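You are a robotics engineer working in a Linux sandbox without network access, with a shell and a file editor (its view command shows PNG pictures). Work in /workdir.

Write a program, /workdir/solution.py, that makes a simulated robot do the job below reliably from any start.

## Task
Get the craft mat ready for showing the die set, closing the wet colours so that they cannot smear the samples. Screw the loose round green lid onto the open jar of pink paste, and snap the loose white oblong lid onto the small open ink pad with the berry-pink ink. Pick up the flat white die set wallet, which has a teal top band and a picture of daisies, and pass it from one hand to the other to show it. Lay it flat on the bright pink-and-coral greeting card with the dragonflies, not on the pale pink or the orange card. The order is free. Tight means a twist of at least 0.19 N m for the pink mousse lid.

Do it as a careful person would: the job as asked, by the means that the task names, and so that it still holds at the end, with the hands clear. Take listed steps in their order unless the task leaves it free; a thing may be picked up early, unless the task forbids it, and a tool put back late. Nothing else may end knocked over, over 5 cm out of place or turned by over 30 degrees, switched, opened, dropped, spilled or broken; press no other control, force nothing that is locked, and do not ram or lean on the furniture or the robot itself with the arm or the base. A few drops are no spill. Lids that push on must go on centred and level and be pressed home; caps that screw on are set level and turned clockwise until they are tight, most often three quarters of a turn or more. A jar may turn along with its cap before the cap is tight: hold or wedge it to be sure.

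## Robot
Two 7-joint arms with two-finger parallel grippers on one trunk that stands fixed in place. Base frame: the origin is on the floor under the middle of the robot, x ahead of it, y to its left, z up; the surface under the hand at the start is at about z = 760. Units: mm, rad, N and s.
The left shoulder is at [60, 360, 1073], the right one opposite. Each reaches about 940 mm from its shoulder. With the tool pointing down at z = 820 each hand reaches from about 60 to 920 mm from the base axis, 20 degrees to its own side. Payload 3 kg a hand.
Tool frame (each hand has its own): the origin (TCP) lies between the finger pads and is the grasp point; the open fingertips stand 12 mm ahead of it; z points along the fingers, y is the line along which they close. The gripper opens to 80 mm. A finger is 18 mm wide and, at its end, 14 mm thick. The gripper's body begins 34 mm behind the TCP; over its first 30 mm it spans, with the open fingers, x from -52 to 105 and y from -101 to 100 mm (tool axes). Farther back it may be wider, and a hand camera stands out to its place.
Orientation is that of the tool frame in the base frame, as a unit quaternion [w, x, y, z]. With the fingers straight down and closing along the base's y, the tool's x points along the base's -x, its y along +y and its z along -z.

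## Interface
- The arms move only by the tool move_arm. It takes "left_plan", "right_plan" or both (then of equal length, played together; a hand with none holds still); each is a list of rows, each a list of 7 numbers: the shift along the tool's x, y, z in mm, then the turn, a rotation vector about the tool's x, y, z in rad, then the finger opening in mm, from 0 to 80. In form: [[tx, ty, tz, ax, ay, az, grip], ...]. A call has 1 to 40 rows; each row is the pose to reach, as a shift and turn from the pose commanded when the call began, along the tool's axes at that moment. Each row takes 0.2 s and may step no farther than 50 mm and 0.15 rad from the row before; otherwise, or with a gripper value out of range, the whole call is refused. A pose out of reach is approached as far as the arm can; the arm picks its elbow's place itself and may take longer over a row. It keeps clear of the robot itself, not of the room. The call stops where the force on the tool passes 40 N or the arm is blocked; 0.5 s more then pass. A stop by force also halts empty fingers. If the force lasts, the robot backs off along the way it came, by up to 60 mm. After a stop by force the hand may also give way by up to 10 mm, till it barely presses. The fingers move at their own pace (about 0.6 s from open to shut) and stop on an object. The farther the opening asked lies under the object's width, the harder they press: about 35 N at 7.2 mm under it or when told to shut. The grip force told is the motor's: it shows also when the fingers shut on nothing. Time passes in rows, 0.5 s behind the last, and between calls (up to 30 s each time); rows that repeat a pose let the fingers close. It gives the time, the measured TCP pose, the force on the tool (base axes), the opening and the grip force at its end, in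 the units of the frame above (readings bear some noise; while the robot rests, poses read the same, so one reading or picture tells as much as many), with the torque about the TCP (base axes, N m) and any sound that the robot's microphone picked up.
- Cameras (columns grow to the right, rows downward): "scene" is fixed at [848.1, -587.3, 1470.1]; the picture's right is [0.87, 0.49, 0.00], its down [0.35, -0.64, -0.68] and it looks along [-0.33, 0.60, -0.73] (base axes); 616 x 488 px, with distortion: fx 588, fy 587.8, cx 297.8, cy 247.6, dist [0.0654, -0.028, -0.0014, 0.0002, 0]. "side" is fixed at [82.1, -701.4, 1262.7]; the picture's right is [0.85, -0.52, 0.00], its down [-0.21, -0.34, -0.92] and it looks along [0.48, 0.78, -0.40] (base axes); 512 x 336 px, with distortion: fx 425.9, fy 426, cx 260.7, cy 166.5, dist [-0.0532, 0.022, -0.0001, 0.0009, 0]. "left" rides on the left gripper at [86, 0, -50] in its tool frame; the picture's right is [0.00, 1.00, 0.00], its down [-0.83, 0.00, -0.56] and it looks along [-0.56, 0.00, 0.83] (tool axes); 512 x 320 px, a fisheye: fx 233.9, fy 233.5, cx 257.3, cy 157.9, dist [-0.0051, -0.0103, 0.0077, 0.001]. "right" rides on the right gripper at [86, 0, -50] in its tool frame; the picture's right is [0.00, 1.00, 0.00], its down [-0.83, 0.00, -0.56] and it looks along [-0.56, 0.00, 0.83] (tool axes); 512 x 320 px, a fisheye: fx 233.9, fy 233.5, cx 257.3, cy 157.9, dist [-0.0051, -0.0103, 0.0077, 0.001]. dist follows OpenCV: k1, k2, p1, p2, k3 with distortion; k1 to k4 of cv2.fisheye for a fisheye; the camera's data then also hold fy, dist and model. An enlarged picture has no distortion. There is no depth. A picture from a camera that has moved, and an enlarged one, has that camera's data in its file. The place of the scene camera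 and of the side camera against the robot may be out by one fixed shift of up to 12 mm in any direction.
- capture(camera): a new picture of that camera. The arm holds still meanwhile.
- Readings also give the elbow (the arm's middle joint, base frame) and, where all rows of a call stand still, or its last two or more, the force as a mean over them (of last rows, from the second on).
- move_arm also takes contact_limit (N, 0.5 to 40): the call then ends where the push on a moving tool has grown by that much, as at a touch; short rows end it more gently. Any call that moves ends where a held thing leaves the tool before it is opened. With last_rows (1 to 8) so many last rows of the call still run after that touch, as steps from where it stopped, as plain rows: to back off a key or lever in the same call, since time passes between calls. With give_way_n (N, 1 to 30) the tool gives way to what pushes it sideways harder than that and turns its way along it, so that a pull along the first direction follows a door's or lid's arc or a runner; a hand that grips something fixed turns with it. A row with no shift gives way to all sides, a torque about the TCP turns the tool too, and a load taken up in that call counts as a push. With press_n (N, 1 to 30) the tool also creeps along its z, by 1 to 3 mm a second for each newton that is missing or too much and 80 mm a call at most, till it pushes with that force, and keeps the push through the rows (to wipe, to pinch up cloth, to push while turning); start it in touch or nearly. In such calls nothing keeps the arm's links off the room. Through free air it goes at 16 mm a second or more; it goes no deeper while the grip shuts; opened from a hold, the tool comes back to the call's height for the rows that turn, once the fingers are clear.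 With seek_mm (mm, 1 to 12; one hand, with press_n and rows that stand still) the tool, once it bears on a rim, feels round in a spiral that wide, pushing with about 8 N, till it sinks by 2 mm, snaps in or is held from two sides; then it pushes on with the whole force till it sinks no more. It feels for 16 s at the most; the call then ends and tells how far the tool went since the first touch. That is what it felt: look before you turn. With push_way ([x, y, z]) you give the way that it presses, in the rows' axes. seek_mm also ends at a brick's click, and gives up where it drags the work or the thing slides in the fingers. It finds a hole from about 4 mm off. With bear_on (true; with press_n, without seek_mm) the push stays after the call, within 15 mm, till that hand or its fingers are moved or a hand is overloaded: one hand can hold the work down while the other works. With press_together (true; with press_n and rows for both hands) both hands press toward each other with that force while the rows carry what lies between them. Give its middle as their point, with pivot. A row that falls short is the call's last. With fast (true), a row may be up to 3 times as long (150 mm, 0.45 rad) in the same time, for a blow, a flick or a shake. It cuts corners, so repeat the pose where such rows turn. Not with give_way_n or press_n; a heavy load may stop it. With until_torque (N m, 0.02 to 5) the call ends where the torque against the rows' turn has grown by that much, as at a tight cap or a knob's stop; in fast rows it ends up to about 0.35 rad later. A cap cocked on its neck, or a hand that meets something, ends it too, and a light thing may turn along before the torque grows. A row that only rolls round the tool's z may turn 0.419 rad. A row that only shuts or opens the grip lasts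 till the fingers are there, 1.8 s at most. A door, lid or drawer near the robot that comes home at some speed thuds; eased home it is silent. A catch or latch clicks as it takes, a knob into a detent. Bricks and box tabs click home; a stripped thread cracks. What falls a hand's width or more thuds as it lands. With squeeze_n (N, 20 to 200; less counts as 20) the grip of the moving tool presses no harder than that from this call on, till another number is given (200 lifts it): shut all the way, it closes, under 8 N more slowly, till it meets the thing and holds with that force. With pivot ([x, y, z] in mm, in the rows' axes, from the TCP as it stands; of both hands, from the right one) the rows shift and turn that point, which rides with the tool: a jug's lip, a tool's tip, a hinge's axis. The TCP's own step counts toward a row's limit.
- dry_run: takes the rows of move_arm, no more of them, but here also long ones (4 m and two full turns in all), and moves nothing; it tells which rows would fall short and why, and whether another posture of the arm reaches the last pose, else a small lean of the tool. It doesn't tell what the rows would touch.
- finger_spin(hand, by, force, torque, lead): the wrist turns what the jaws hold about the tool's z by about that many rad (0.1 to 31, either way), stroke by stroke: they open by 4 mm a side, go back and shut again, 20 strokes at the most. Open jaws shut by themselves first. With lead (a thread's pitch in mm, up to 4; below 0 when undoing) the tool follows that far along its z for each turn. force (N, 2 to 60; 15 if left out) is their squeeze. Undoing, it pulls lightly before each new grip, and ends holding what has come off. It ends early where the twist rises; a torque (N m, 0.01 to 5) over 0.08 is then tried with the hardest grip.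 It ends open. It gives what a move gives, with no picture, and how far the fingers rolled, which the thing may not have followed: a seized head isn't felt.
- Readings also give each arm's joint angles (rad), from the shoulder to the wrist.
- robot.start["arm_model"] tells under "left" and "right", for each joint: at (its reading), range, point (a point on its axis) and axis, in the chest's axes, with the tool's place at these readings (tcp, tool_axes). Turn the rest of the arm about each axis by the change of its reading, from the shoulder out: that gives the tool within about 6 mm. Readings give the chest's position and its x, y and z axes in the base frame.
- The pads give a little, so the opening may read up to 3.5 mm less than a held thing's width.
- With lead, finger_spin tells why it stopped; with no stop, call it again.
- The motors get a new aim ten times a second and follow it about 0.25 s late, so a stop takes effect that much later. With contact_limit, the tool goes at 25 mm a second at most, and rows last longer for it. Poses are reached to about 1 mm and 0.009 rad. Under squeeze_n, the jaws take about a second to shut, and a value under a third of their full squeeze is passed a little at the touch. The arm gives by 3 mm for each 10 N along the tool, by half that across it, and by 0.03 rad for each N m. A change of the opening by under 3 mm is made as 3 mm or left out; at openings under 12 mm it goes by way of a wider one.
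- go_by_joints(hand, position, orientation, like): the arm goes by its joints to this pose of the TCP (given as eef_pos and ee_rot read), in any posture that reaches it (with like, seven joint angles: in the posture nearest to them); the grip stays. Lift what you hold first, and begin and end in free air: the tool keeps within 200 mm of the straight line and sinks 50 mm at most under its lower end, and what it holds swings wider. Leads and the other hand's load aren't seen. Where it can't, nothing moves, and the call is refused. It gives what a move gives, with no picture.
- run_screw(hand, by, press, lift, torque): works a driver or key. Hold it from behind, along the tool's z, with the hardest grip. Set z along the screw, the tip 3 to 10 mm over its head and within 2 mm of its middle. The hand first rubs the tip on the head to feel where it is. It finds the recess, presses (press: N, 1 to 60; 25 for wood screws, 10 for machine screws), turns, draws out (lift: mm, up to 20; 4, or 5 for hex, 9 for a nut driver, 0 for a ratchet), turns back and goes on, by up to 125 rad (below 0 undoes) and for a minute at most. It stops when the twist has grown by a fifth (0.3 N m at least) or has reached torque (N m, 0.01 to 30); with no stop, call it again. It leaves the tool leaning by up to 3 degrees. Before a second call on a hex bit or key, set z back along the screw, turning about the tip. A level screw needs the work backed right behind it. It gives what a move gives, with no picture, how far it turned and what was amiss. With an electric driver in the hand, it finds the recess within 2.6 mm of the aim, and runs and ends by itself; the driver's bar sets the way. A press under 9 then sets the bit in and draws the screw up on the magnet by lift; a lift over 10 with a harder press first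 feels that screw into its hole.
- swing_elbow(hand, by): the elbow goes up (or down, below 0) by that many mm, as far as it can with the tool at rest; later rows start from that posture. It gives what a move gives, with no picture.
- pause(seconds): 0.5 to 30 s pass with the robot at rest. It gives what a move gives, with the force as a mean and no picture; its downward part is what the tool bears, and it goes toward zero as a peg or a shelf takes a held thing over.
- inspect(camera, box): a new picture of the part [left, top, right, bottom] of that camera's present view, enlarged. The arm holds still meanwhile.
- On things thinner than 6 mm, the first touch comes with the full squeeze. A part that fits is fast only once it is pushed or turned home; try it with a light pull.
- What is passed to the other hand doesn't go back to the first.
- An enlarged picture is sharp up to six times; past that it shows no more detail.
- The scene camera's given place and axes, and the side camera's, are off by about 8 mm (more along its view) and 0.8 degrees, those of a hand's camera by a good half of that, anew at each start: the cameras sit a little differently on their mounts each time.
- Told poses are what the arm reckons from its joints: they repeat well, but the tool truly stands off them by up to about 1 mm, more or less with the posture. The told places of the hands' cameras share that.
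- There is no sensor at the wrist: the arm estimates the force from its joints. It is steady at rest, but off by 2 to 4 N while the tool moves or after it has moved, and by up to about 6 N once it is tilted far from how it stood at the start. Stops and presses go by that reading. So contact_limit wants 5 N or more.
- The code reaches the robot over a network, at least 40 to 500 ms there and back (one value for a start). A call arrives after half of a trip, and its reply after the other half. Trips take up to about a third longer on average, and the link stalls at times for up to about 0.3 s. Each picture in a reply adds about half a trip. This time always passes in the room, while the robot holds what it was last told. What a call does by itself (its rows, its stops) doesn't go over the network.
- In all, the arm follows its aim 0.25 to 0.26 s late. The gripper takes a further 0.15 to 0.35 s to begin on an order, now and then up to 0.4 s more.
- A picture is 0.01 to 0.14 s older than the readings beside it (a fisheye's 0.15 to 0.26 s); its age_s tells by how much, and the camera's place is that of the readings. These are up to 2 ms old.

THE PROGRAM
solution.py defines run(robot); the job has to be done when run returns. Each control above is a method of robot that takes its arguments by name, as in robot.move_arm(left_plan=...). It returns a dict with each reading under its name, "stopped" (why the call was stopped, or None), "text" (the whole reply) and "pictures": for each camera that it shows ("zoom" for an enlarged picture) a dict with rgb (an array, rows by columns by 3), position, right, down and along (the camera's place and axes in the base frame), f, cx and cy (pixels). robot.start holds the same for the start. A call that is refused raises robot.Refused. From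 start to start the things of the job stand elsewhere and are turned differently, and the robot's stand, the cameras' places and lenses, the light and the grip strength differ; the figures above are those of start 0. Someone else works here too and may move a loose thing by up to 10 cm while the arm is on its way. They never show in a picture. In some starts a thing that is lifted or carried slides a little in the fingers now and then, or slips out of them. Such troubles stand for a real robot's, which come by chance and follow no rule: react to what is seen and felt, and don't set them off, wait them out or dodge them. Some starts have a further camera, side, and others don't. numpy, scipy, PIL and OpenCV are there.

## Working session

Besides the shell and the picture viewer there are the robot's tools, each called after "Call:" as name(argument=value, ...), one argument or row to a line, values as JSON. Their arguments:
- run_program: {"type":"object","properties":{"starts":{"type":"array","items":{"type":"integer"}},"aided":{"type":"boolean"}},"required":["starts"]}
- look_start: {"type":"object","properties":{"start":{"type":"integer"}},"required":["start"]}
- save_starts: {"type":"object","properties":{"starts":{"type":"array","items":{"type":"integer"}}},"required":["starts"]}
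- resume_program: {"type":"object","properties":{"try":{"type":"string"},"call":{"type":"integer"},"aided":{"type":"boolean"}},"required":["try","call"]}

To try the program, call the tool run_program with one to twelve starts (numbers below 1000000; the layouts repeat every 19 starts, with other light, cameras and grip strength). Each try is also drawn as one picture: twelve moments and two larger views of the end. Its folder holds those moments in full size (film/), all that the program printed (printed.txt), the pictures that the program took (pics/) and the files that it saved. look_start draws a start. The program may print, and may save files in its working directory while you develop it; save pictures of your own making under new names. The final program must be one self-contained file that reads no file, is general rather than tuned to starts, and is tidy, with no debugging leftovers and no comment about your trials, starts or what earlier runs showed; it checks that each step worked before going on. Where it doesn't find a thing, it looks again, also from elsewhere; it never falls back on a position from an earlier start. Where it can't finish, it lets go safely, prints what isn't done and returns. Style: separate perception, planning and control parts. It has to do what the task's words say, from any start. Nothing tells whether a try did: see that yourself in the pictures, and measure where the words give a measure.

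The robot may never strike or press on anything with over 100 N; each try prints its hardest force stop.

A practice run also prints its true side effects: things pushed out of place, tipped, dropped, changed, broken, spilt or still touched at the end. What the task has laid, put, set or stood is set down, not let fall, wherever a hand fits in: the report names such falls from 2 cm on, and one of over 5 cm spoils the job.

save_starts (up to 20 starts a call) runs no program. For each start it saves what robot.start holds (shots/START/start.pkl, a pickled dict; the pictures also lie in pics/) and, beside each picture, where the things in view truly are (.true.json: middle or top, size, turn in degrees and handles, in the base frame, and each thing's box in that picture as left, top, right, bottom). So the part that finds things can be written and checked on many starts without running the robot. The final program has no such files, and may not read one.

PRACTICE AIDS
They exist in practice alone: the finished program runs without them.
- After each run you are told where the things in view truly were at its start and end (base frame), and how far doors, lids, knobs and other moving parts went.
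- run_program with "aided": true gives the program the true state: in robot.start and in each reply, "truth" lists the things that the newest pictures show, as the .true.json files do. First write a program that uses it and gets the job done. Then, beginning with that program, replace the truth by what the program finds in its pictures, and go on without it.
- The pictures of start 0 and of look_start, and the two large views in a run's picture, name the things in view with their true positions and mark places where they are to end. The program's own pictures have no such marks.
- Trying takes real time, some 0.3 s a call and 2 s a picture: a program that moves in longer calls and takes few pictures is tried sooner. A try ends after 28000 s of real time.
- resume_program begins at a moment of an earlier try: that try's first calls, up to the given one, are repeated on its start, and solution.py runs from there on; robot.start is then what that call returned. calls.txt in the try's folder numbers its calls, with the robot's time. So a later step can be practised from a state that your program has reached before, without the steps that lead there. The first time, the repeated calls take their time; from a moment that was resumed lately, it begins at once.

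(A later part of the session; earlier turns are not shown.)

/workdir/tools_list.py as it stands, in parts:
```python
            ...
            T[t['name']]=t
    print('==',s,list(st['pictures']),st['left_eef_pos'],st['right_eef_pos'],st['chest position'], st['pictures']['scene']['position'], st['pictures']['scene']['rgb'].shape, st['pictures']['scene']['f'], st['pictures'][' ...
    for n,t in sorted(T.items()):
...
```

View /workdir/pics/m0.png

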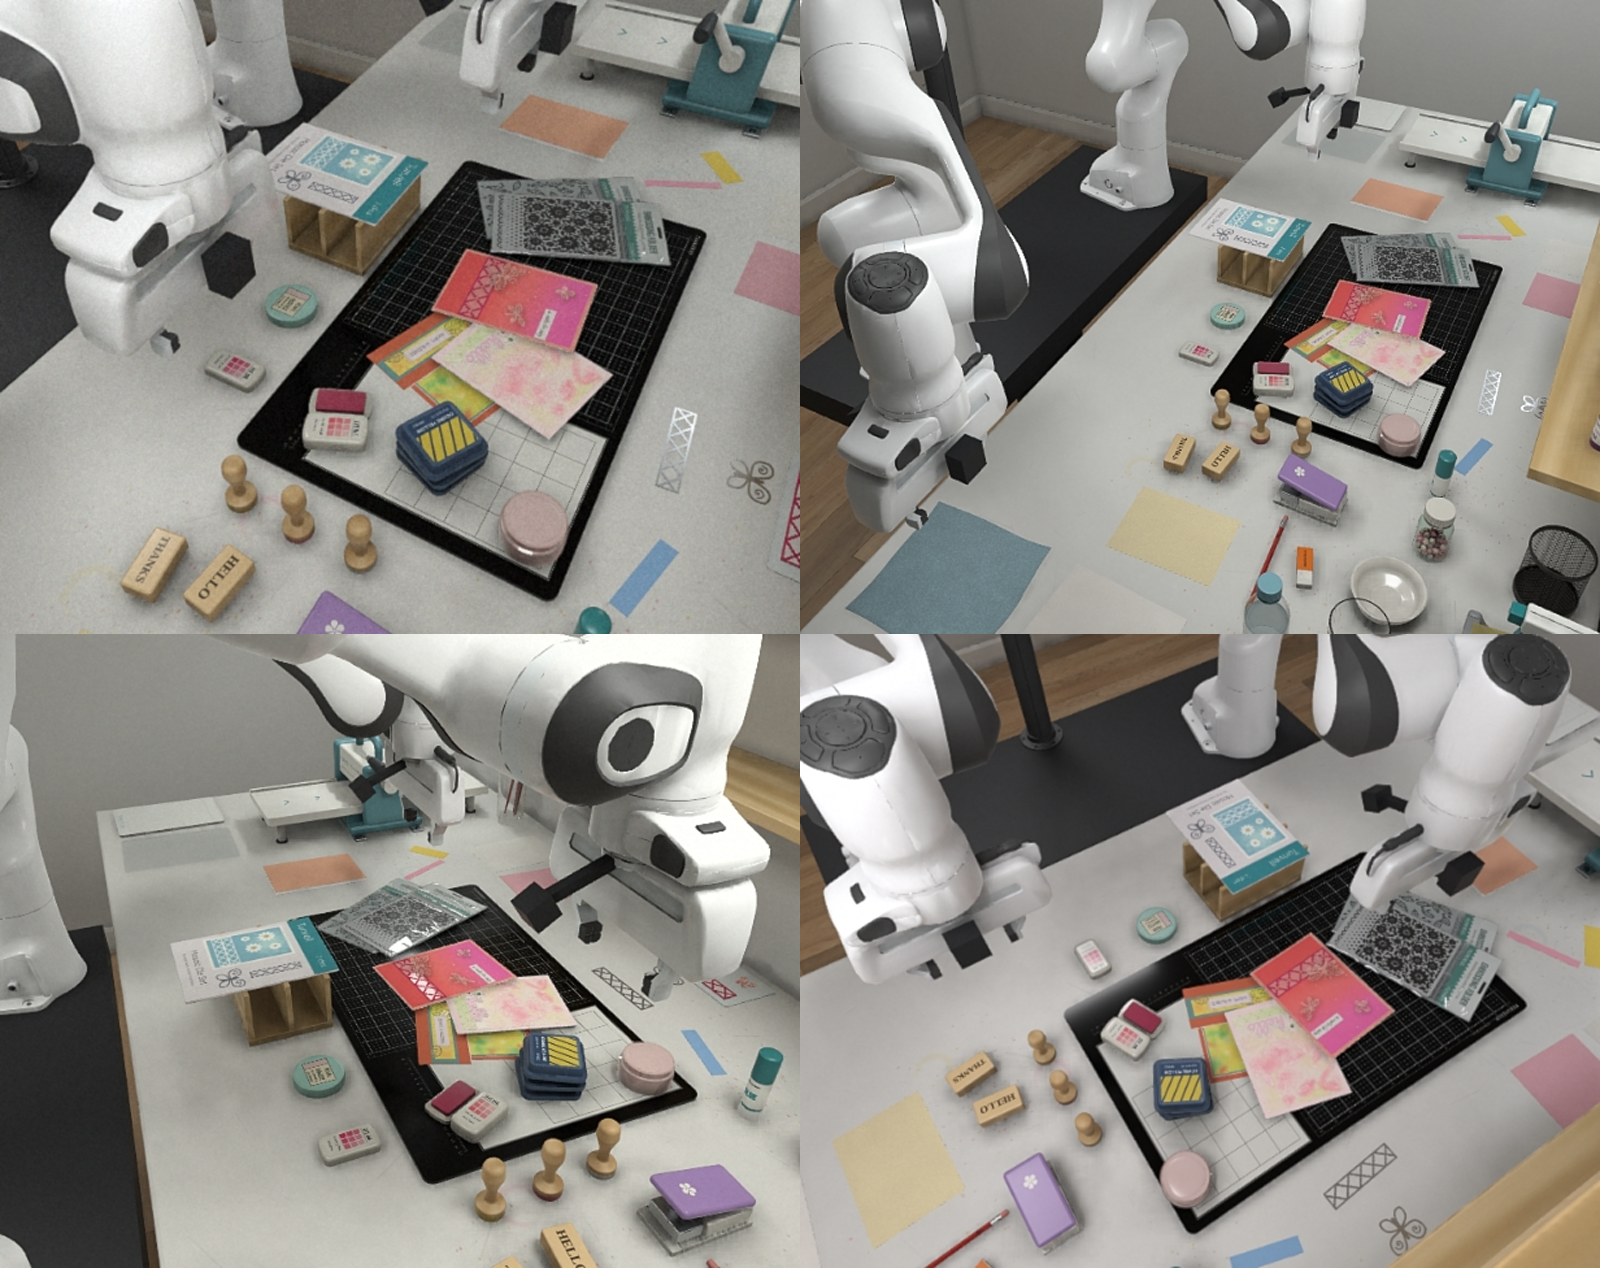

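View /workdir/pics/m1.png

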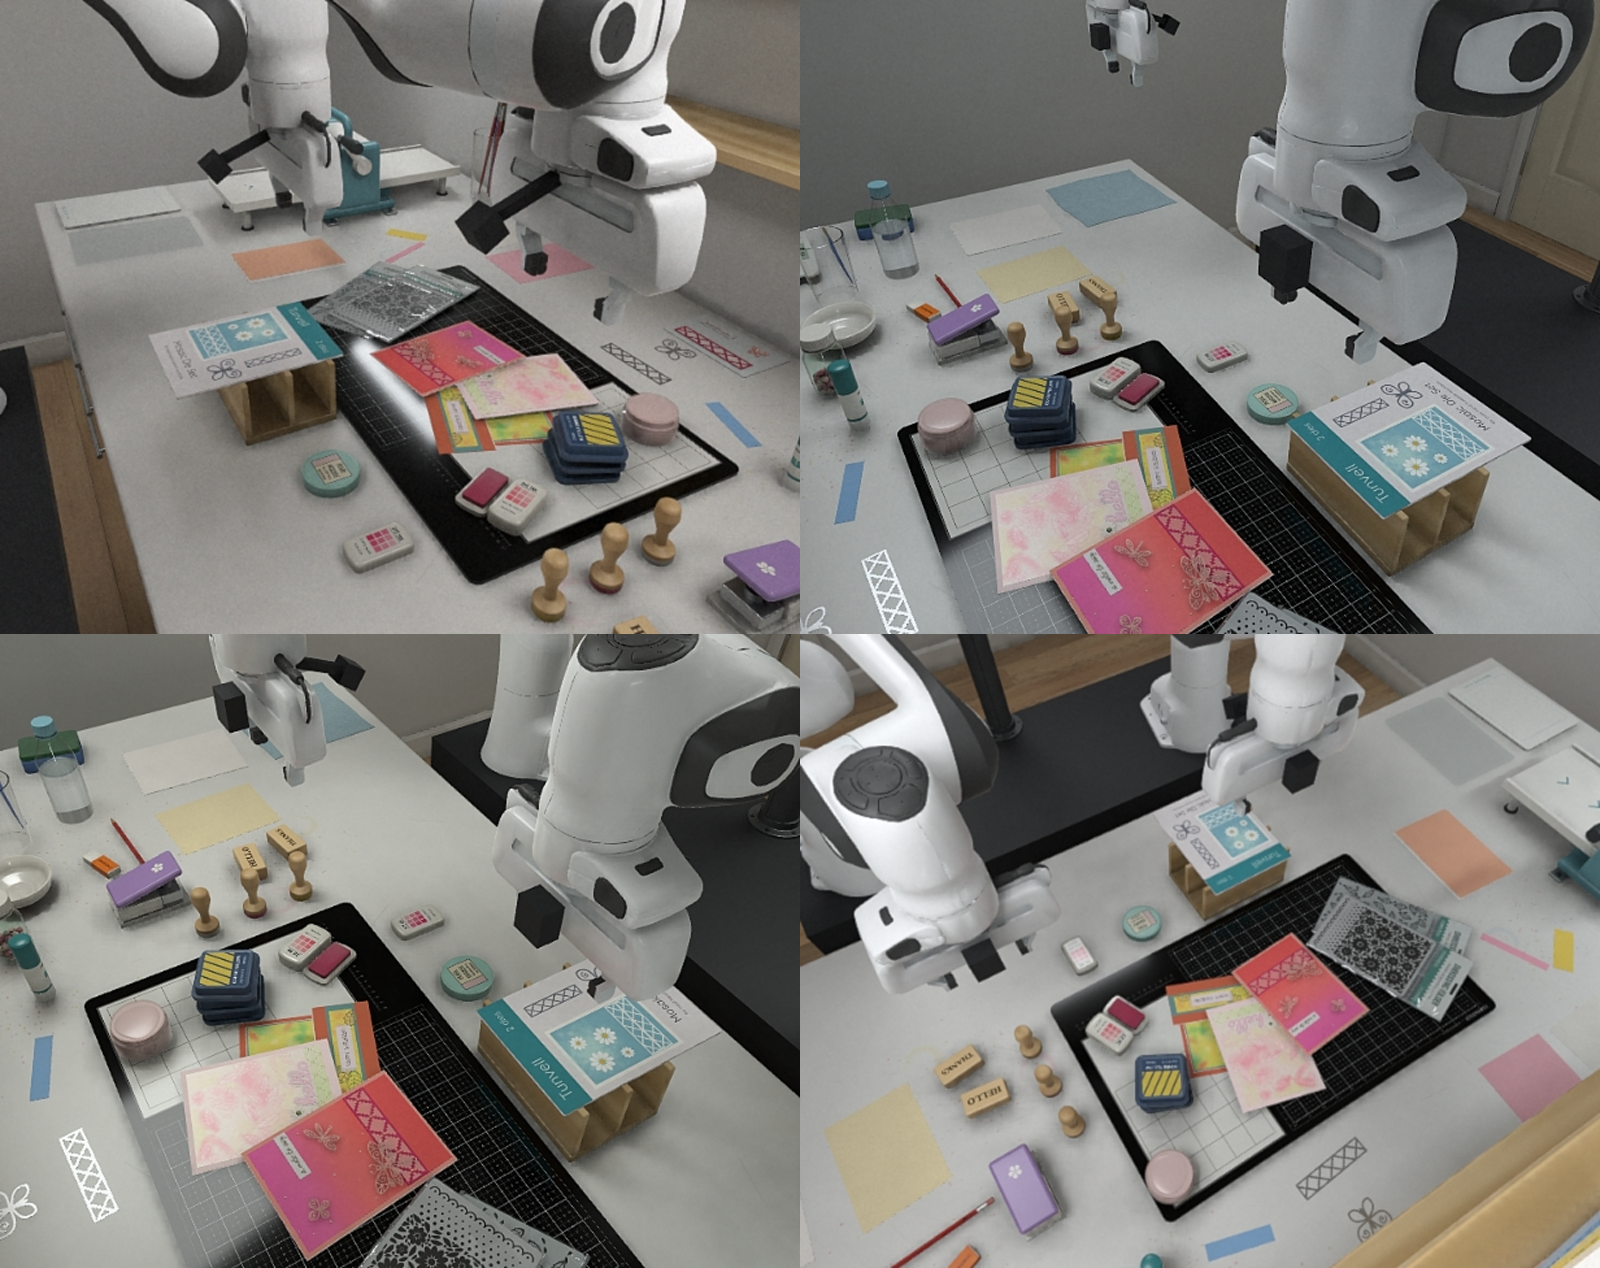

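View /workdir/pics/m2.png

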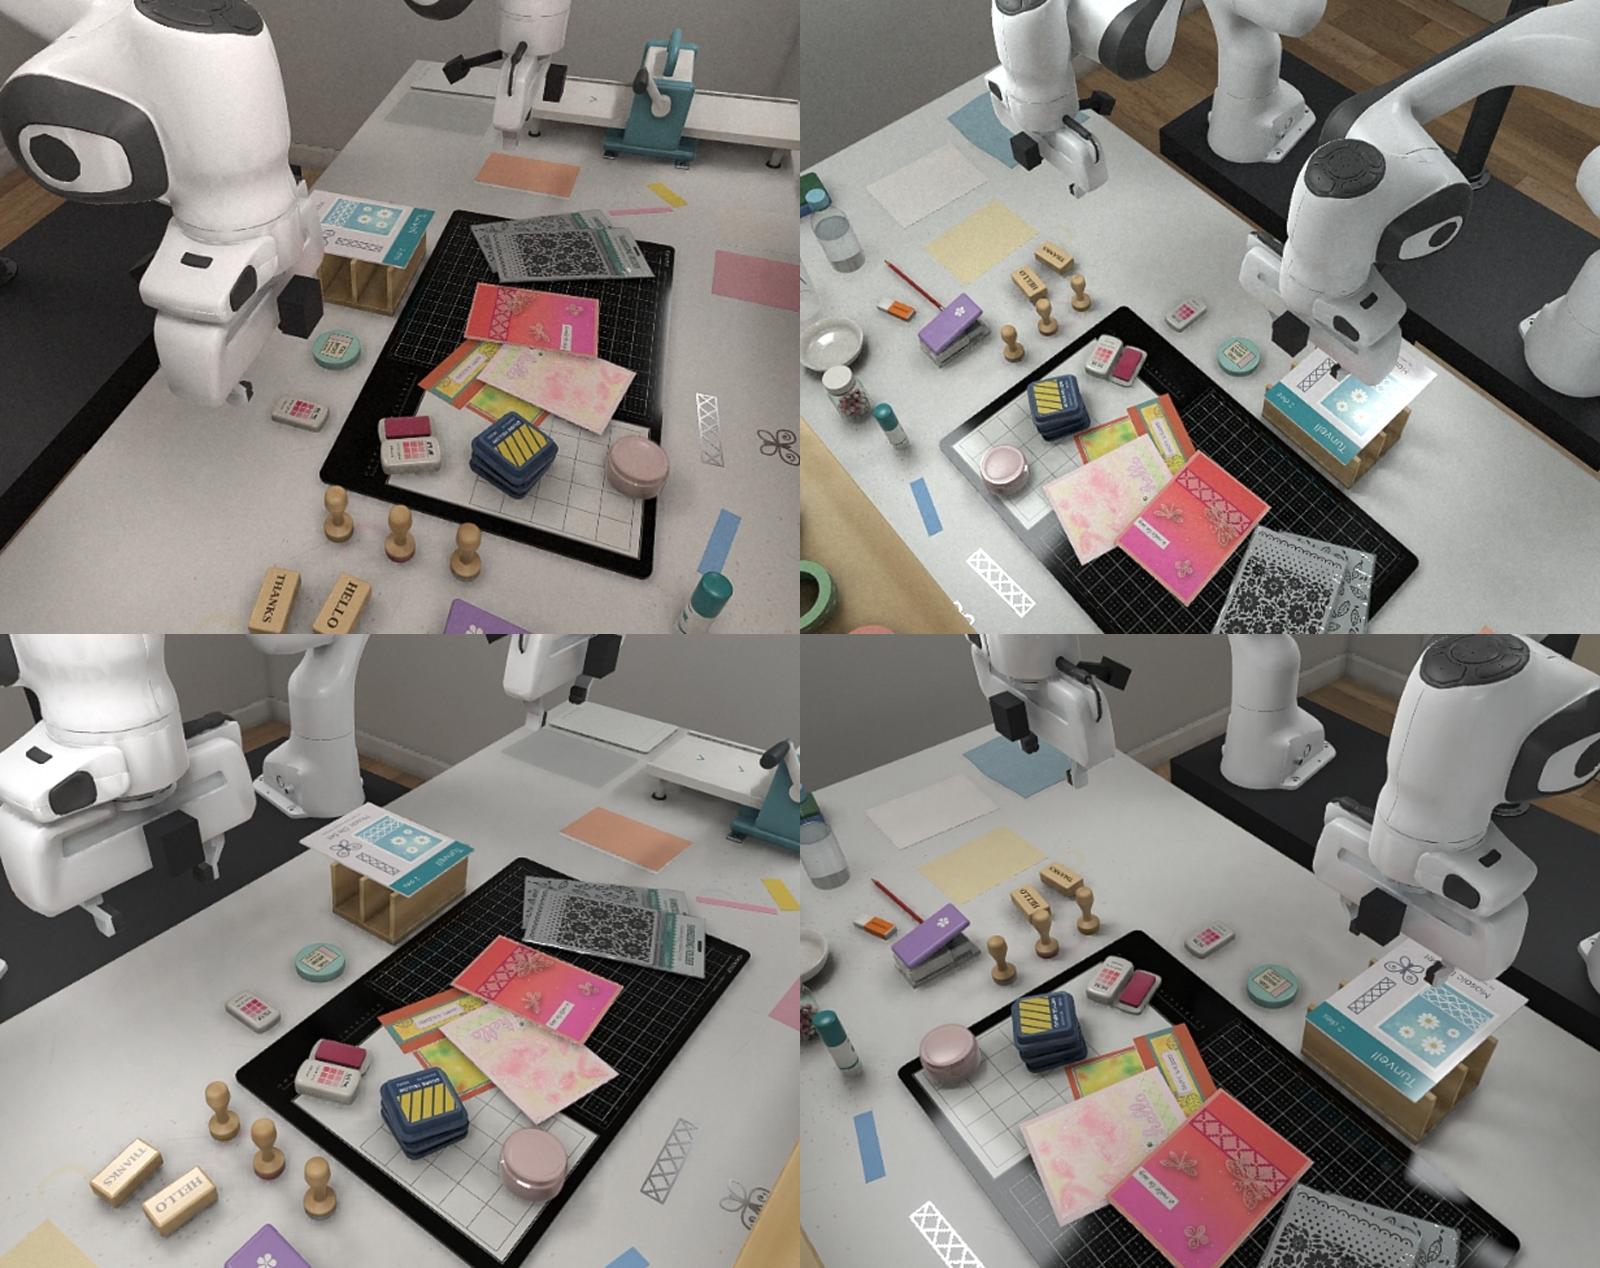

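```bash
cd /workdir; python3 - <<'E'
import json,glob
T={}
for s in range(19):
    off=None
    L={}
    for f in glob.glob(f'shots/{s}/pics/*.true.json'):
        for t in json.load(open(f))['things']:
            L[t['name']]=t
    w=L['dragonfly greeting card']['centre']
    for n,t in L.items():
        t=dict(t); t.pop('box',None)
        t['centre']=[t['centre'][0]-w[0]+646,t['centre'][1]-w[1]+99,t['centre'][2]]
        T.setdefault(n,[]).append(t)
for n,l in sorted(T.items()):
    print(n,len(l),l[0])
    if n=='pink mousse jar': print([t['centre'][:2] for t in l])
E
python3 -c "
import cv2,numpy as np
ims=[cv2.resize(cv2.imread(f'shots/{s}/pics/000_{c}.png'),(800,500),interpolation=cv2.INTER_CUBIC) for s in (0,4,11) for c in ('right','left')]
cv2.imwrite(f'pics/h.png',np.vstack([np.hstack(ims[i:i+2]) for i in (0,2,4)]))
"
```

```text
blue cleaning cloth 2 {'name': 'blue cleaning cloth', 'centre': [308.0, -742.0, 761.0], 'corners': [[458.0, -785.0, 761.0], [450.0, -588.0, 761.0], [251.0, -595.0, 761.0], [259.0, -793.0, 761.0]], 'top_z': 763.0, 'own_corners': [[251.0, -595.0, 761.0], [259.0, -793.0, 761.0], [458.0, -785.0, 761.0], [450.0, -588.0, 761.0]], 'lies_open': 1.0}
coral dye ink pad 13 {'name': 'coral dye ink pad', 'centre': [556.0, -194.0, 773.0], 'size': [39.0, 67.0, 13.0], 'yaw': -66.0, 'tilt': 0, 'foot_top_z': [766.0, 779.0]}
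coral dye pad lid 14 {'name': 'coral dye pad lid', 'centre': [556.0, -194.0, 778.0], 'size': [39.0, 68.0, 12.0], 'yaw': -66.0, 'tilt': 0, 'foot_top_z': [772.0, 784.0]}
die set wallet 19 {'name': 'die set wallet', 'centre': [362.0, 130.0, 848.0], 'size': [150.0, 205.0, 1.0], 'yaw': -90.0, 'tilt': 0, 'foot_top_z': [847.0, 848.0]}
die wallet cover 14 {'name': 'die wallet cover', 'centre': [362.0, 130.0, 850.0], 'handles': [[412.0, 105.0, 850.0]], 'moves': 'turns', 'axis': [-1.0, 0.0, 0.0], 'pivot': [413.0, 255.0, 849.0], 'now': -0.0, 'shut_open': [0.0, 178.0]}
dragonfly greeting card 19 {'name': 'dragonfly greeting card', 'centre': [646.0, 99.0, 769.0], 'size': [133.0, 181.0, 1.0], 'yaw': -85.0, 'tilt': 3, 'foot_top_z': [766.0, 773.0]}
dragonfly greeting card front 7 {'name': 'dragonfly greeting card front', 'centre': [646.0, 99.0, 771.0], 'handles': [[653.0, 33.0, 774.0]], 'moves': 'turns', 'axis': [-1.0, -0.09, 0.0], 'pivot': [640.0, 165.0, 767.0], 'now': -0.0, 'shut_open': [0.0, 178.0]}
flower embossing folder 7 {'name': 'flower embossing folder', 'centre': [639.0, 254.0, 772.0], 'size': [126.0, 170.0, 1.0], 'yaw': -68.0, 'tilt': 0, 'foot_top_z': [771.0, 773.0]}
flower folder flap 9 {'name': 'flower folder flap', 'centre': [639.0, 254.0, 774.0], 'handles': [[610.0, 273.0, 774.0]], 'moves': 'turns', 'axis': [-0.37, 0.93, 0.0], 'pivot': [768.0, 336.0, 773.0], 'now': -0.0, 'shut_open': [0.0, 178.0]}
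flower folder sleeve 3 {'name': 'flower folder sleeve', 'centre': [669.0, 266.0, 773.0], 'size': [132.0, 236.0, 5.0], 'yaw': -68.0, 'tilt': 0, 'foot_top_z': [771.0, 776.0]}
glass craft mat 4 {'name': 'glass craft mat', 'centre': [645.0, 47.0, 763.0], 'size': [605.0, 370.0, 6.0], 'yaw': -90.0, 'tilt': 0, 'foot_top_z': [760.0, 766.0]}
green pigment pad lid 1 {'name': 'green pigment pad lid', 'centre': [667.0, -163.0, 779.0], 'size': [65.0, 65.0, 10.0], 'yaw': -112.0, 'tilt': 0, 'foot_top_z': [774.0, 784.0]}
leaf embossing folder 6 {'name': 'leaf embossing folder', 'centre': [607.0, 289.0, 767.0], 'size': [126.0, 170.0, 1.0], 'yaw': -59.0, 'tilt': 0, 'foot_top_z': [767.0, 768.0]}
leaf folder flap 8 {'name': 'leaf folder flap', 'centre': [607.0, 289.0, 769.0], 'handles': [[584.0, 296.0, 769.0]], 'moves': 'turns', 'axis': [-0.51, 0.86, 0.0], 'pivot': [730.0, 382.0, 768.0], 'now': -0.0, 'shut_open': [0.0, 178.0]}
leaf folder sleeve 3 {'name': 'leaf folder sleeve', 'centre': [634.0, 305.0, 768.0], 'size': [132.0, 236.0, 5.0], 'yaw': -59.0, 'tilt': 0, 'foot_top_z': [766.0, 771.0]}
orange card flap 3 {'name': 'orange card flap', 'centre': [585.0, -25.0, 768.0], 'handles': [[669.0, 15.0, 769.0]], 'moves': 'turns', 'axis': [-0.36, -0.93, 0.0], 'pivot': [603.0, 40.0, 768.0], 'now': -0.0, 'shut_open': [0.0, 178.0]}
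pink blending tool 17 {'name': 'pink blending tool', 'centre': [580.0, -305.0, 796.0], 'size': [32.0, 32.0, 73.0], 'yaw': -90.0, 'tilt': 0, 'foot_top_z': [760.0, 833.0]}
pink dye ink pad 19 {'name': 'pink dye ink pad', 'centre': [539.0, -157.0, 773.0], 'size': [39.0, 67.0, 13.0], 'yaw': -66.0, 'tilt': 0, 'foot_top_z': [766.0, 779.0]}
pink dye pad lid 6 {'name': 'pink dye pad lid', 'centre': [400.0, -170.0, 766.0], 'size': [39.0, 68.0, 12.0], 'yaw': -90.0, 'tilt': 0, 'foot_top_z': [760.0, 772.0]}
pink mousse jar 19 {'name': 'pink mousse jar', 'centre': [786.0, -202.0, 784.0], 'size': [66.0, 66.0, 36.0], 'yaw': 152.0, 'tilt': 0, 'foot_top_z': [766.0, 802.0]}
[[786.0, -202.0], [781.0, -217.0], [783.0, -204.0], [771.0, -224.0], [782.0, -153.0], [775.0, -208.0], [781.0, -160.0], [782.0, -222.0], [803.0, -132.0], [786.0, -142.0], [787.0, -140.0], [771.0, -219.0], [794.0, -214.0], [782.0, -194.0], [782.0, -220.0], [789.0, -205.0], [785.0, -156.0], [769.0, -131.0], [793.0, -152.0]]
pink mousse lid 4 {'name': 'pink mousse lid', 'centre': [400.0, -50.0, 767.0], 'size': [67.0, 67.0, 14.0], 'yaw': -90.0, 'tilt': 0, 'foot_top_z': [760.0, 773.0]}
punch lever 6 {'name': 'punch lever', 'centre': [699.0, -390.0, 807.0], 'handles': [[670.0, -390.0, 820.0]], 'moves': 'turns', 'axis': [0.0, -1.0, 0.0], 'pivot': [740.0, -390.0, 793.0], 'now': -0.0, 'shut_open': [0.0, 15.0]}
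red pigment ink pad 3 {'name': 'red pigment ink pad', 'centre': [670.0, -166.0, 791.0], 'size': [75.0, 75.0, 14.0], 'yaw': -114.0, 'tilt': 0, 'foot_top_z': [784.0, 798.0]}
red pigment pad lid 4 {'name': 'red pigment pad lid', 'centre': [670.0, -166.0, 797.0], 'size': [65.0, 65.0, 10.0], 'yaw': -114.0, 'tilt': 0, 'foot_top_z': [792.0, 802.0]}
white blending tool 15 {'name': 'white blending tool', 'centre': [650.0, -302.0, 796.0], 'size': [32.0, 32.0, 73.0], 'yaw': -90.0, 'tilt': 0, 'foot_top_z': [760.0, 833.0]}
white card blank 2 {'name': 'white card blank', 'centre': [535.0, -710.0, 760.0], 'size': [127.0, 178.0, 1.0], 'yaw': -92.0, 'tilt': 0, 'foot_top_z': [760.0, 761.0]}
white card blank front 2 {'name': 'white card blank front', 'centre': [535.0, -710.0, 764.0], 'handles': [[583.0, -723.0, 767.0]], 'moves': 'turns', 'axis': [-1.0, 0.04, 0.0], 'pivot': [587.0, -597.0, 761.0], 'now': 2.4, 'shut_open': [0.0, 178.0]}
wooden card rack 12 {'name': 'wooden card rack', 'centre': [390.0, 130.0, 803.0], 'size': [170.0, 120.0, 87.0], 'yaw': -90.0, 'tilt': 0, 'foot_top_z': [760.0, 847.0]}
wooden stamp 14 {'name': 'wooden stamp', 'centre': [550.0, -390.0, 772.0], 'size': [62.0, 34.0, 25.0], 'yaw': -96.0, 'tilt': 0, 'foot_top_z': [760.0, 785.0]}
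yellow blending tool 17 {'name': 'yellow blending tool', 'centre': [510.0, -305.0, 796.0], 'size': [32.0, 32.0, 73.0], 'yaw': -90.0, 'tilt': 0, 'foot_top_z': [760.0, 833.0]}
yellow pigment ink pad 9 {'name': 'yellow pigment ink pad', 'centre': [669.0, -168.0, 809.0], 'size': [75.0, 75.0, 14.0], 'yaw': -119.0, 'tilt': 0, 'foot_top_z': [802.0, 816.0]}
yellow pigment pad lid 11 {'name': 'yellow pigment pad lid', 'centre': [669.0, -168.0, 815.0], 'size': [65.0, 65.0, 10.0], 'yaw': -119.0, 'tilt': 0, 'foot_top_z': [810.0, 820.0]}
```

View /workdir/pics/h.png

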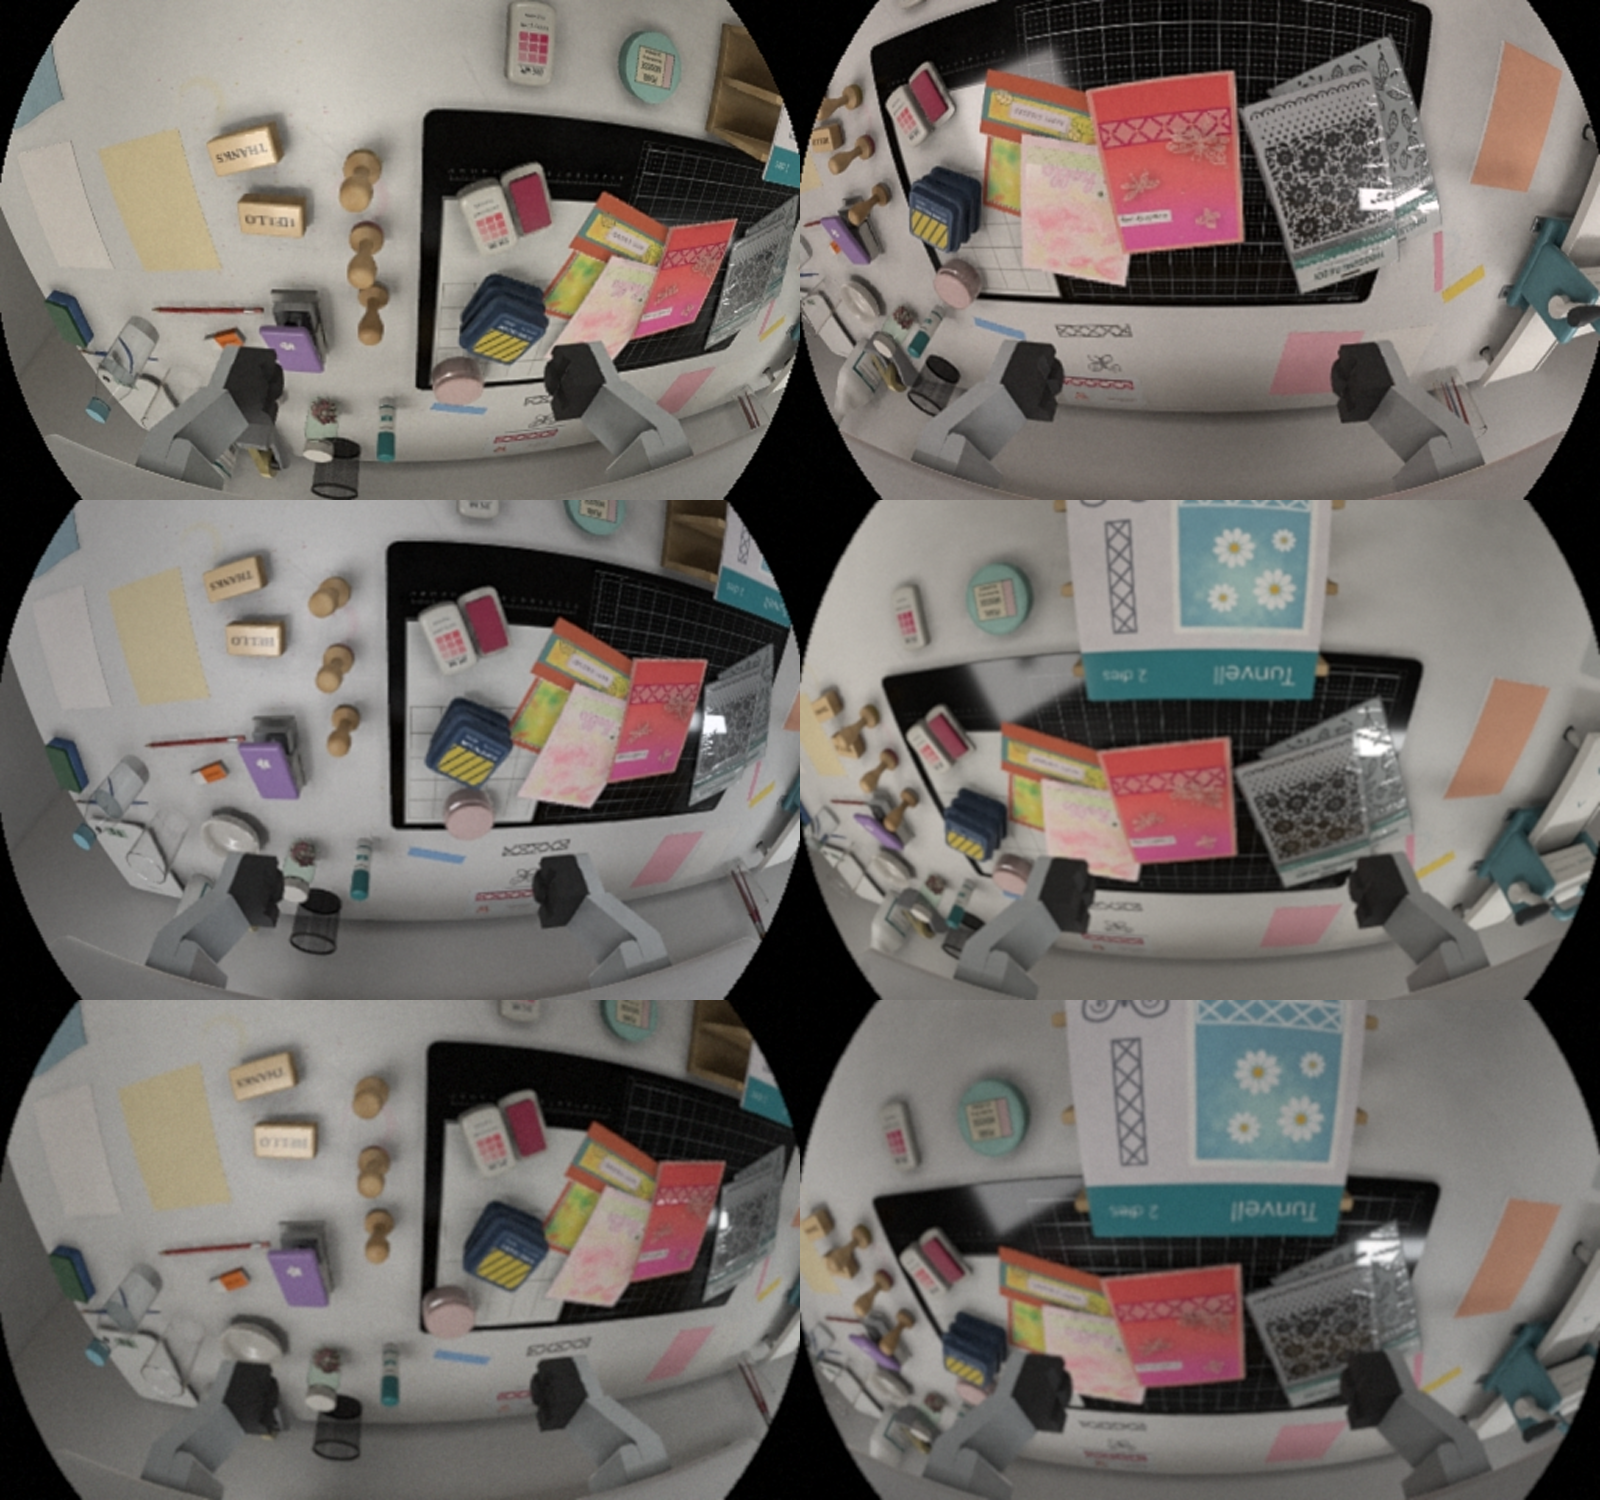

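```bash
mkdir -p /workdir/dev && cd /workdir && cat > dev/lib0.py <<'E'
import pickle, time
import numpy as np, cv2
from scipy.spatial.transform import Rotation as Rot
np.set_printoptions(precision=2, suppress=True, linewidth=200)
def unit(v):
    v=np.asarray(v,float); return v/np.linalg.norm(v)
def rotv(v): return Rot.from_rotvec(v).as_matrix()
def rz(a): return rotv([0,0,a])
def ry(a): return rotv([0,a,0])
def rx(a): return rotv([a,0,0])
def logr(R): return Rot.from_matrix(R).as_rotvec()
def q2R(q): return Rot.from_quat([q[1],q[2],q[3],q[0]]).as_matrix()
def R2q(R):
    x,y,z,w=Rot.from_matrix(R).as_quat(); return [float(w),float(x),float(y),float(z)]
DOWN=np.diag([-1.,1,-1])
D=np.radians
class Bot:
    def __init__(s,robot):
        s.r=robot; s.last=robot.start; s.n=0
        s.g={h:(80.0 if robot.start[h+'_grip_width']>78 else None) for h in ('left','right')}
    def pose(s,h): return np.array(s.last[h+'_eef_pos'],float), q2R(s.last[h+'_ee_rot'])
    def call(s,name,**k):
        r=getattr(s.r,name)(**k)
        if 'left_eef_pos' in r: s.last=r
        return r
    def rep(s,h,tag=''):
        l=s.last; p,R=s.pose(h)
        print(tag,h,'t',l['time'],'p',p,'z',R[:,2],'y',R[:,1],'F',l[h+'_force'],'T',l[h+'_wrist_torque'],'w',l[h+'_grip_width'],l[h+'_finger_force'],'q',l[h+'_joint angles'],'stop',l.get('stopped'),l.get('sound',''))
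    def extra(s):
        print('   ', [x for x in s.last['text'].split('\n') if not x.startswith(('left_','right_','time','chest'))])
    def path(s,h,poses,grip=None,**k):
        p0,R0=s.pose(h)
        if grip is not None and np.isscalar(grip): s.g[h]=grip; grip=None
        rows=[]
        for i,(p,R) in enumerate(poses):
            g=s.g[h] if grip is None else grip[i]
            rows.append([float(x) for x in (*(R0.T@(p-p0)),*logr(R0.T@R),g)])
        if grip is not None: s.g[h]=grip[-1]
        return s.call('move_arm',**{h+'_plan':rows},**k)
    def go(s,h,p=None,R=None,grip=None,step=40,astep=0.12,hold=0,**k):
        while True:
            p0,R0=s.pose(h)
            p1=p0 if p is None else np.array(p,float); R1=R0 if R is None else R
            w=logr(R0.T@R1)
            n=int(max(1,np.ceil(np.linalg.norm(p1-p0)/step),np.ceil(np.linalg.norm(w)/astep)))
            P=[(p0+(p1-p0)*i/n,R0@rotv(w*i/n)) for i in range(1,n+1)]+[(p1,R1)]*hold
            r=s.path(h,P[:40],grip,**k)
            if len(P)<=40 or r['stopped']: return r
    def grip(s,h,g,n=1,**k):
        s.g[h]=g
        return s.call('move_arm',**{h+'_plan':[[0,0,0,0,0,0,g]]*n},**k)
    def snap(s,cam,name):
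        r=s.r.capture(camera=cam); pic=r['pictures'][cam]
        s.save(pic,name,r); return pic
    def save(s,pic,name,r=None):
        pickle.dump(dict(pic=pic,state={k:v for k,v in s.last.items() if k!='pictures'},truth=(r or {}).get('truth')),open(f'{name}.pkl','wb'))
    def zoom(s,cam,pic,X,half,name):
        u,v=project(pic,np.array([X],float))[0]
        H,W=pic['rgb'].shape[:2]
        box=[int(max(0,u-half)),int(max(0,v-half)),int(min(W,u+half)),int(min(H,v+half))]
        r=s.r.inspect(camera=cam,box=box); z=r['pictures']['zoom']; s.save(z,name,r)
        print('zoom',box,{k:(v.shape if k=='rgb' else v) for k,v in z.items()})
        return z
def project(c,X):
    d=np.asarray(X,float)-c['position']
    x,y,z=d@c['right'],d@c['down'],d@c['along']
    k=c.get('dist'); fy=c.get('fy',c['f'])
    if c.get('model')=='fisheye':
        r=np.hypot(x,y)+1e-9; t=np.arctan2(r,z); t2=t*t
        s=t*(1+t2*(k[0]+t2*(k[1]+t2*(k[2]+t2*k[3]))))/r
        a,b=x*s,y*s
    else:
        a,b=x/z,y/z
        if k is not None:
            r2=a*a+b*b; m=1+r2*(k[0]+r2*(k[1]+r2*k[4]))
            a,b=a*m+2*k[2]*a*b+k[3]*(r2+2*a*a), b*m+k[2]*(r2+2*b*b)+2*k[3]*a*b
    return np.stack([c['f']*a+c['cx'],fy*b+c['cy']],-1)
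def truth(r):
    t=r.get('truth') or []
    if isinstance(t,dict): t=t.get('things',t)
    return {x['name']:x for x in t}
E
cat > dev/e1.py <<'E'
def run(robot):
    b=Bot(robot)
    print(type(robot.start.get('truth')), list(truth(robot.start)))
    import os; print(os.getcwd())
    t=time.time()
    r=b.go('right',[420,-110,900],DOWN); b.rep('right'); print(r.keys(), list(r['pictures'])); b.extra()
    pic=b.snap('right','a')
    b.zoom('right',pic,[400,-170,766],70,'a1')
    b.zoom('right',pic,[400,-50,766],70,'a2')
    b.zoom('right',pic,[545,-170,772],70,'a3')
    r=b.go('right',[560,-160,880],DOWN); b.rep('right')
    pic=b.snap('right','b')
    b.zoom('right',pic,[545,-170,772],90,'b1')
    b.zoom('right',pic,[786,-202,784],35,'b2')
    r=b.go('right',[780,-200,900],DOWN); b.rep('right')
    pic=b.snap('right','c')
    b.zoom('right',pic,[786,-202,784],80,'c1')
    sc=b.snap('scene','s')
    b.zoom('scene',sc,[362,130,820],90,'s1')
    b.zoom('scene',sc,[545,-170,772],45,'s2')
    b.zoom('scene',sc,[780,-200,900],130,'s3')
    sd=b.snap('side','d')
    b.zoom('side',sd,[362,130,820],80,'d1')
    b.zoom('side',sd,[786,-202,784],25,'d2')
    b.zoom('side',sd,[780,-200,940],70,'d3')
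    b.zoom('side',sd,[593,127,1080],60,'d4')
    print(time.time()-t)
E
cat dev/lib0.py dev/e1.py > solution.py
```

```text
(no output)
```

Call:
run_program(
  starts=[0],
  aided=true,
)

```text
start 0: the program ran to its end; ended at 14 s after 21 calls; force stops 0; side effects: none; picture: runs/002_start0/film.png
truly, at the start (base frame, mm): pink mousse jar middle [786.0, -202.0, 784.0], turned 152.0 degrees; pink dye ink pad middle [539.0, -157.0, 773.0], turned -66.0 degrees; die set wallet middle [362.0, 130.0, 848.0], turned -90.0 degrees; dragonfly greeting card middle [646.0, 99.0, 769.0], turned -85.0 degrees; yellow blending tool middle [510.0, -305.0, 796.0], turned -90.0 degrees; pink blending tool middle [580.0, -305.0, 796.0], turned -90.0 degrees; coral dye pad lid middle [556.0, -194.0, 778.0], turned -66.0 degrees; coral dye ink pad middle [556.0, -194.0, 773.0], turned -66.0 degrees; wooden stamp middle [485.0, -405.0, 772.0], turned -82.0 degrees; pink dye pad lid middle [400.0, -170.0, 766.0], turned -90.0 degrees; wooden stamp middle [550.0, -390.0, 772.0], turned -96.0 degrees; white blending tool middle [650.0, -302.0, 796.0], turned -90.0 degrees; dragonfly greeting card front middle [646.0, 99.0, 771.0], turned to -0.0 degrees (shut 0.0, open 178.0); yellow pigment pad lid middle [669.0, -168.0, 815.0], turned -119.0 degrees; yellow pigment ink pad middle [669.0, -168.0, 809.0], turned -119.0 degrees; red pigment pad lid middle [670.0, -166.0, 797.0], turned -114.0 degrees
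truly, at the end (base frame, mm): pink mousse jar middle [786.0, -202.0, 784.0], turned 152.0 degrees; pink dye ink pad middle [539.0, -157.0, 773.0], turned -66.0 degrees; die set wallet middle [362.0, 130.0, 848.0], turned -90.0 degrees; dragonfly greeting card middle [646.0, 99.0, 769.0], turned -85.0 degrees; yellow pigment pad lid middle [669.0, -168.0, 815.0], turned -119.0 degrees; yellow pigment ink pad middle [669.0, -168.0, 809.0], turned -119.0 degrees; red pigment pad lid middle [670.0, -166.0, 797.0], turned -114.0 degrees; glue stick middle [865.0, -295.0, 808.0], turned -90.0 degrees; red pigment ink pad middle [670.0, -166.0, 791.0], turned -114.0 degrees; green pigment pad lid middle [668.0, -163.0, 779.0], turned -112.0 degrees; green pigment ink pad middle [668.0, -163.0, 773.0], turned -112.0 degrees; blue card offcut middle [895.0, -185.0, 760.0], turned -16.0 degrees; white blending tool middle [650.0, -302.0, 796.0], turned -90.0 degrees; lid middle [880.0, -390.0, 844.0], turned -90.0 degrees; punch lever middle [699.0, -390.0, 807.0], turned to -0.0 degrees (shut 0.0, open 15.0); bead jar middle [880.0, -390.0, 804.0], turned -90.0 degrees
truly, parts that move: dragonfly greeting card front turns from 0 (shut) to 178 (open) degrees: -0 at the start, -0 to -0 on the way, -0 at the end; orange card flap turns from 0 (shut) to 178 (open) degrees: -0 at the start, -0 to -0 on the way, -0 at the end; die wallet cover turns from 0 (shut) to 178 (open) degrees: -0 at the start, -0 to -0 on the way, -0 at the end; punch lever turns from 0 (shut) to 15 (open) degrees: -0 at the start, -0 to -0 on the way, -0 at the end
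928.9]), 'right': array([-0.,  1.,  0.]), 'down': array([ 0.83, -0.  ,  0.56]), 'along': array([ 0.56,  0.  , -0.83]), 'f': 1156.1, 'cx': 442.1, 'cy': -464.4, 'age_s': 0.174, 'rgb': (512, 512, 3)}
 right t 8.6 p [ 780.1 -200.9  900. ] z [-0.  0. -1.] y [-0.  1.  0.] F [-2.1, 1.2, 3.1] T [-0.1, -0.28, 0.06] w 80.0 0.1 q [0.112, 0.784, 0.143, 1.349, -0.113, 1.021, 0.272] stop None 
zoom [176, 57, 336, 217] {'position': array([ 693.4, -201.7,  949.6]), 'right': array([-0.,  1.,  0.]), 'down': array([ 0.83, -0.  ,  0.56]), 'along': array([ 0.56,  0.  , -0.83]), 'f': 669.2, 'cx': 260.3, 'cy': 327.4, 'age_s': 0.204, 'rgb': (512, 512, 3)}
zoom [165, 55, 345, 235] {'position': array([ 848.1, -587.3, 1470.1]), 'right': array([0.87, 0.49, 0.  ]), 'down': array([ 0.35, -0.64, -0.68]), 'along': array([-0.33,  0.6 , -0.73]), 'f': 1606.0, 'cx': 424.3, 'cy': 521.8, 'age_s': 0.058, 'rgb': (488, 616, 3)}
zoom [210, 273, 300, 363] {'position': array([ 848.1, -587.3, 1470.1]), 'right': array([0.87, 0.49, 0.  ]), 'down': array([ 0.35, -0.64, -0.68]), 'along': array([-0.33,  0.6 , -0.73]), 'f': 3190.0, 'cx': 539.7, 'cy': -137.9, 'age_s': 0.093, 'rgb': (488, 616, 3)}
zoom [281, 222, 541, 482] {'position': array([ 848.1, -587.3, 1470.1]), 'right': array([0.87, 0.49, 0.  ]), 'down': array([ 0.35, -0.64, -0.68]), 'along': array([-0.33,  0.6 , -0.73]), 'f': 1110.6, 'cx': 96.5, 'cy': 48.2, 'age_s': 0.089, 'rgb': (488, 616, 3)}
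zoom [93, 113, 253, 273] {'position': array([  82.1, -701.4, 1262.7]), 'right': array([ 0.85, -0.52,  0.  ]), 'down': array([-0.21, -0.34, -0.92]), 'along': array([ 0.48,  0.78, -0.4 ]), 'f': 876.6, 'cx': 438.5, 'cy': 111.0, 'age_s': 0.096, 'rgb': (333, 512, 3)}
zoom [391, 196, 441, 246] {'position': array([  82.1, -701.4, 1262.7]), 'right': array([ 0.85, -0.52,  0.  ]), 'down': array([-0.21, -0.34, -0.92]), 'along': array([ 0.48,  0.78, -0.4 ]), 'f': 2800.5, 'cx': -772.7, 'cy': -195.0, 'age_s': 0.062, 'rgb': (333, 512, 3)}
zoom [354, 85, 494, 225] {'position': array([  82.1, -701.4, 1262.7]), 'right': array([ 0.85, -0.52,  0.  ]), 'down': array([-0.21, -0.34, -0.92]), 'along': array([ 0.48,  0.78, -0.4 ]), 'f': 997.7, 'cx': -119.4, 'cy': 193.7, 'age_s': 0.084, 'rgb': (333, 512, 3)}
zoom [201, 7, 321, 127] {'position': array([  82.1, -701.4, 1262.7]), 'right': array([ 0.85, -0.52,  0.  ]), 'down': array([-0.21, -0.34, -0.92]), 'along': array([ 0.48,  0.78, -0.4 ]), 'f': 1168.8, 'cx': 255.2, 'cy': 441.1, 'age_s': 0.106, 'rgb': (333, 512, 3)}
17.178021669387817
```

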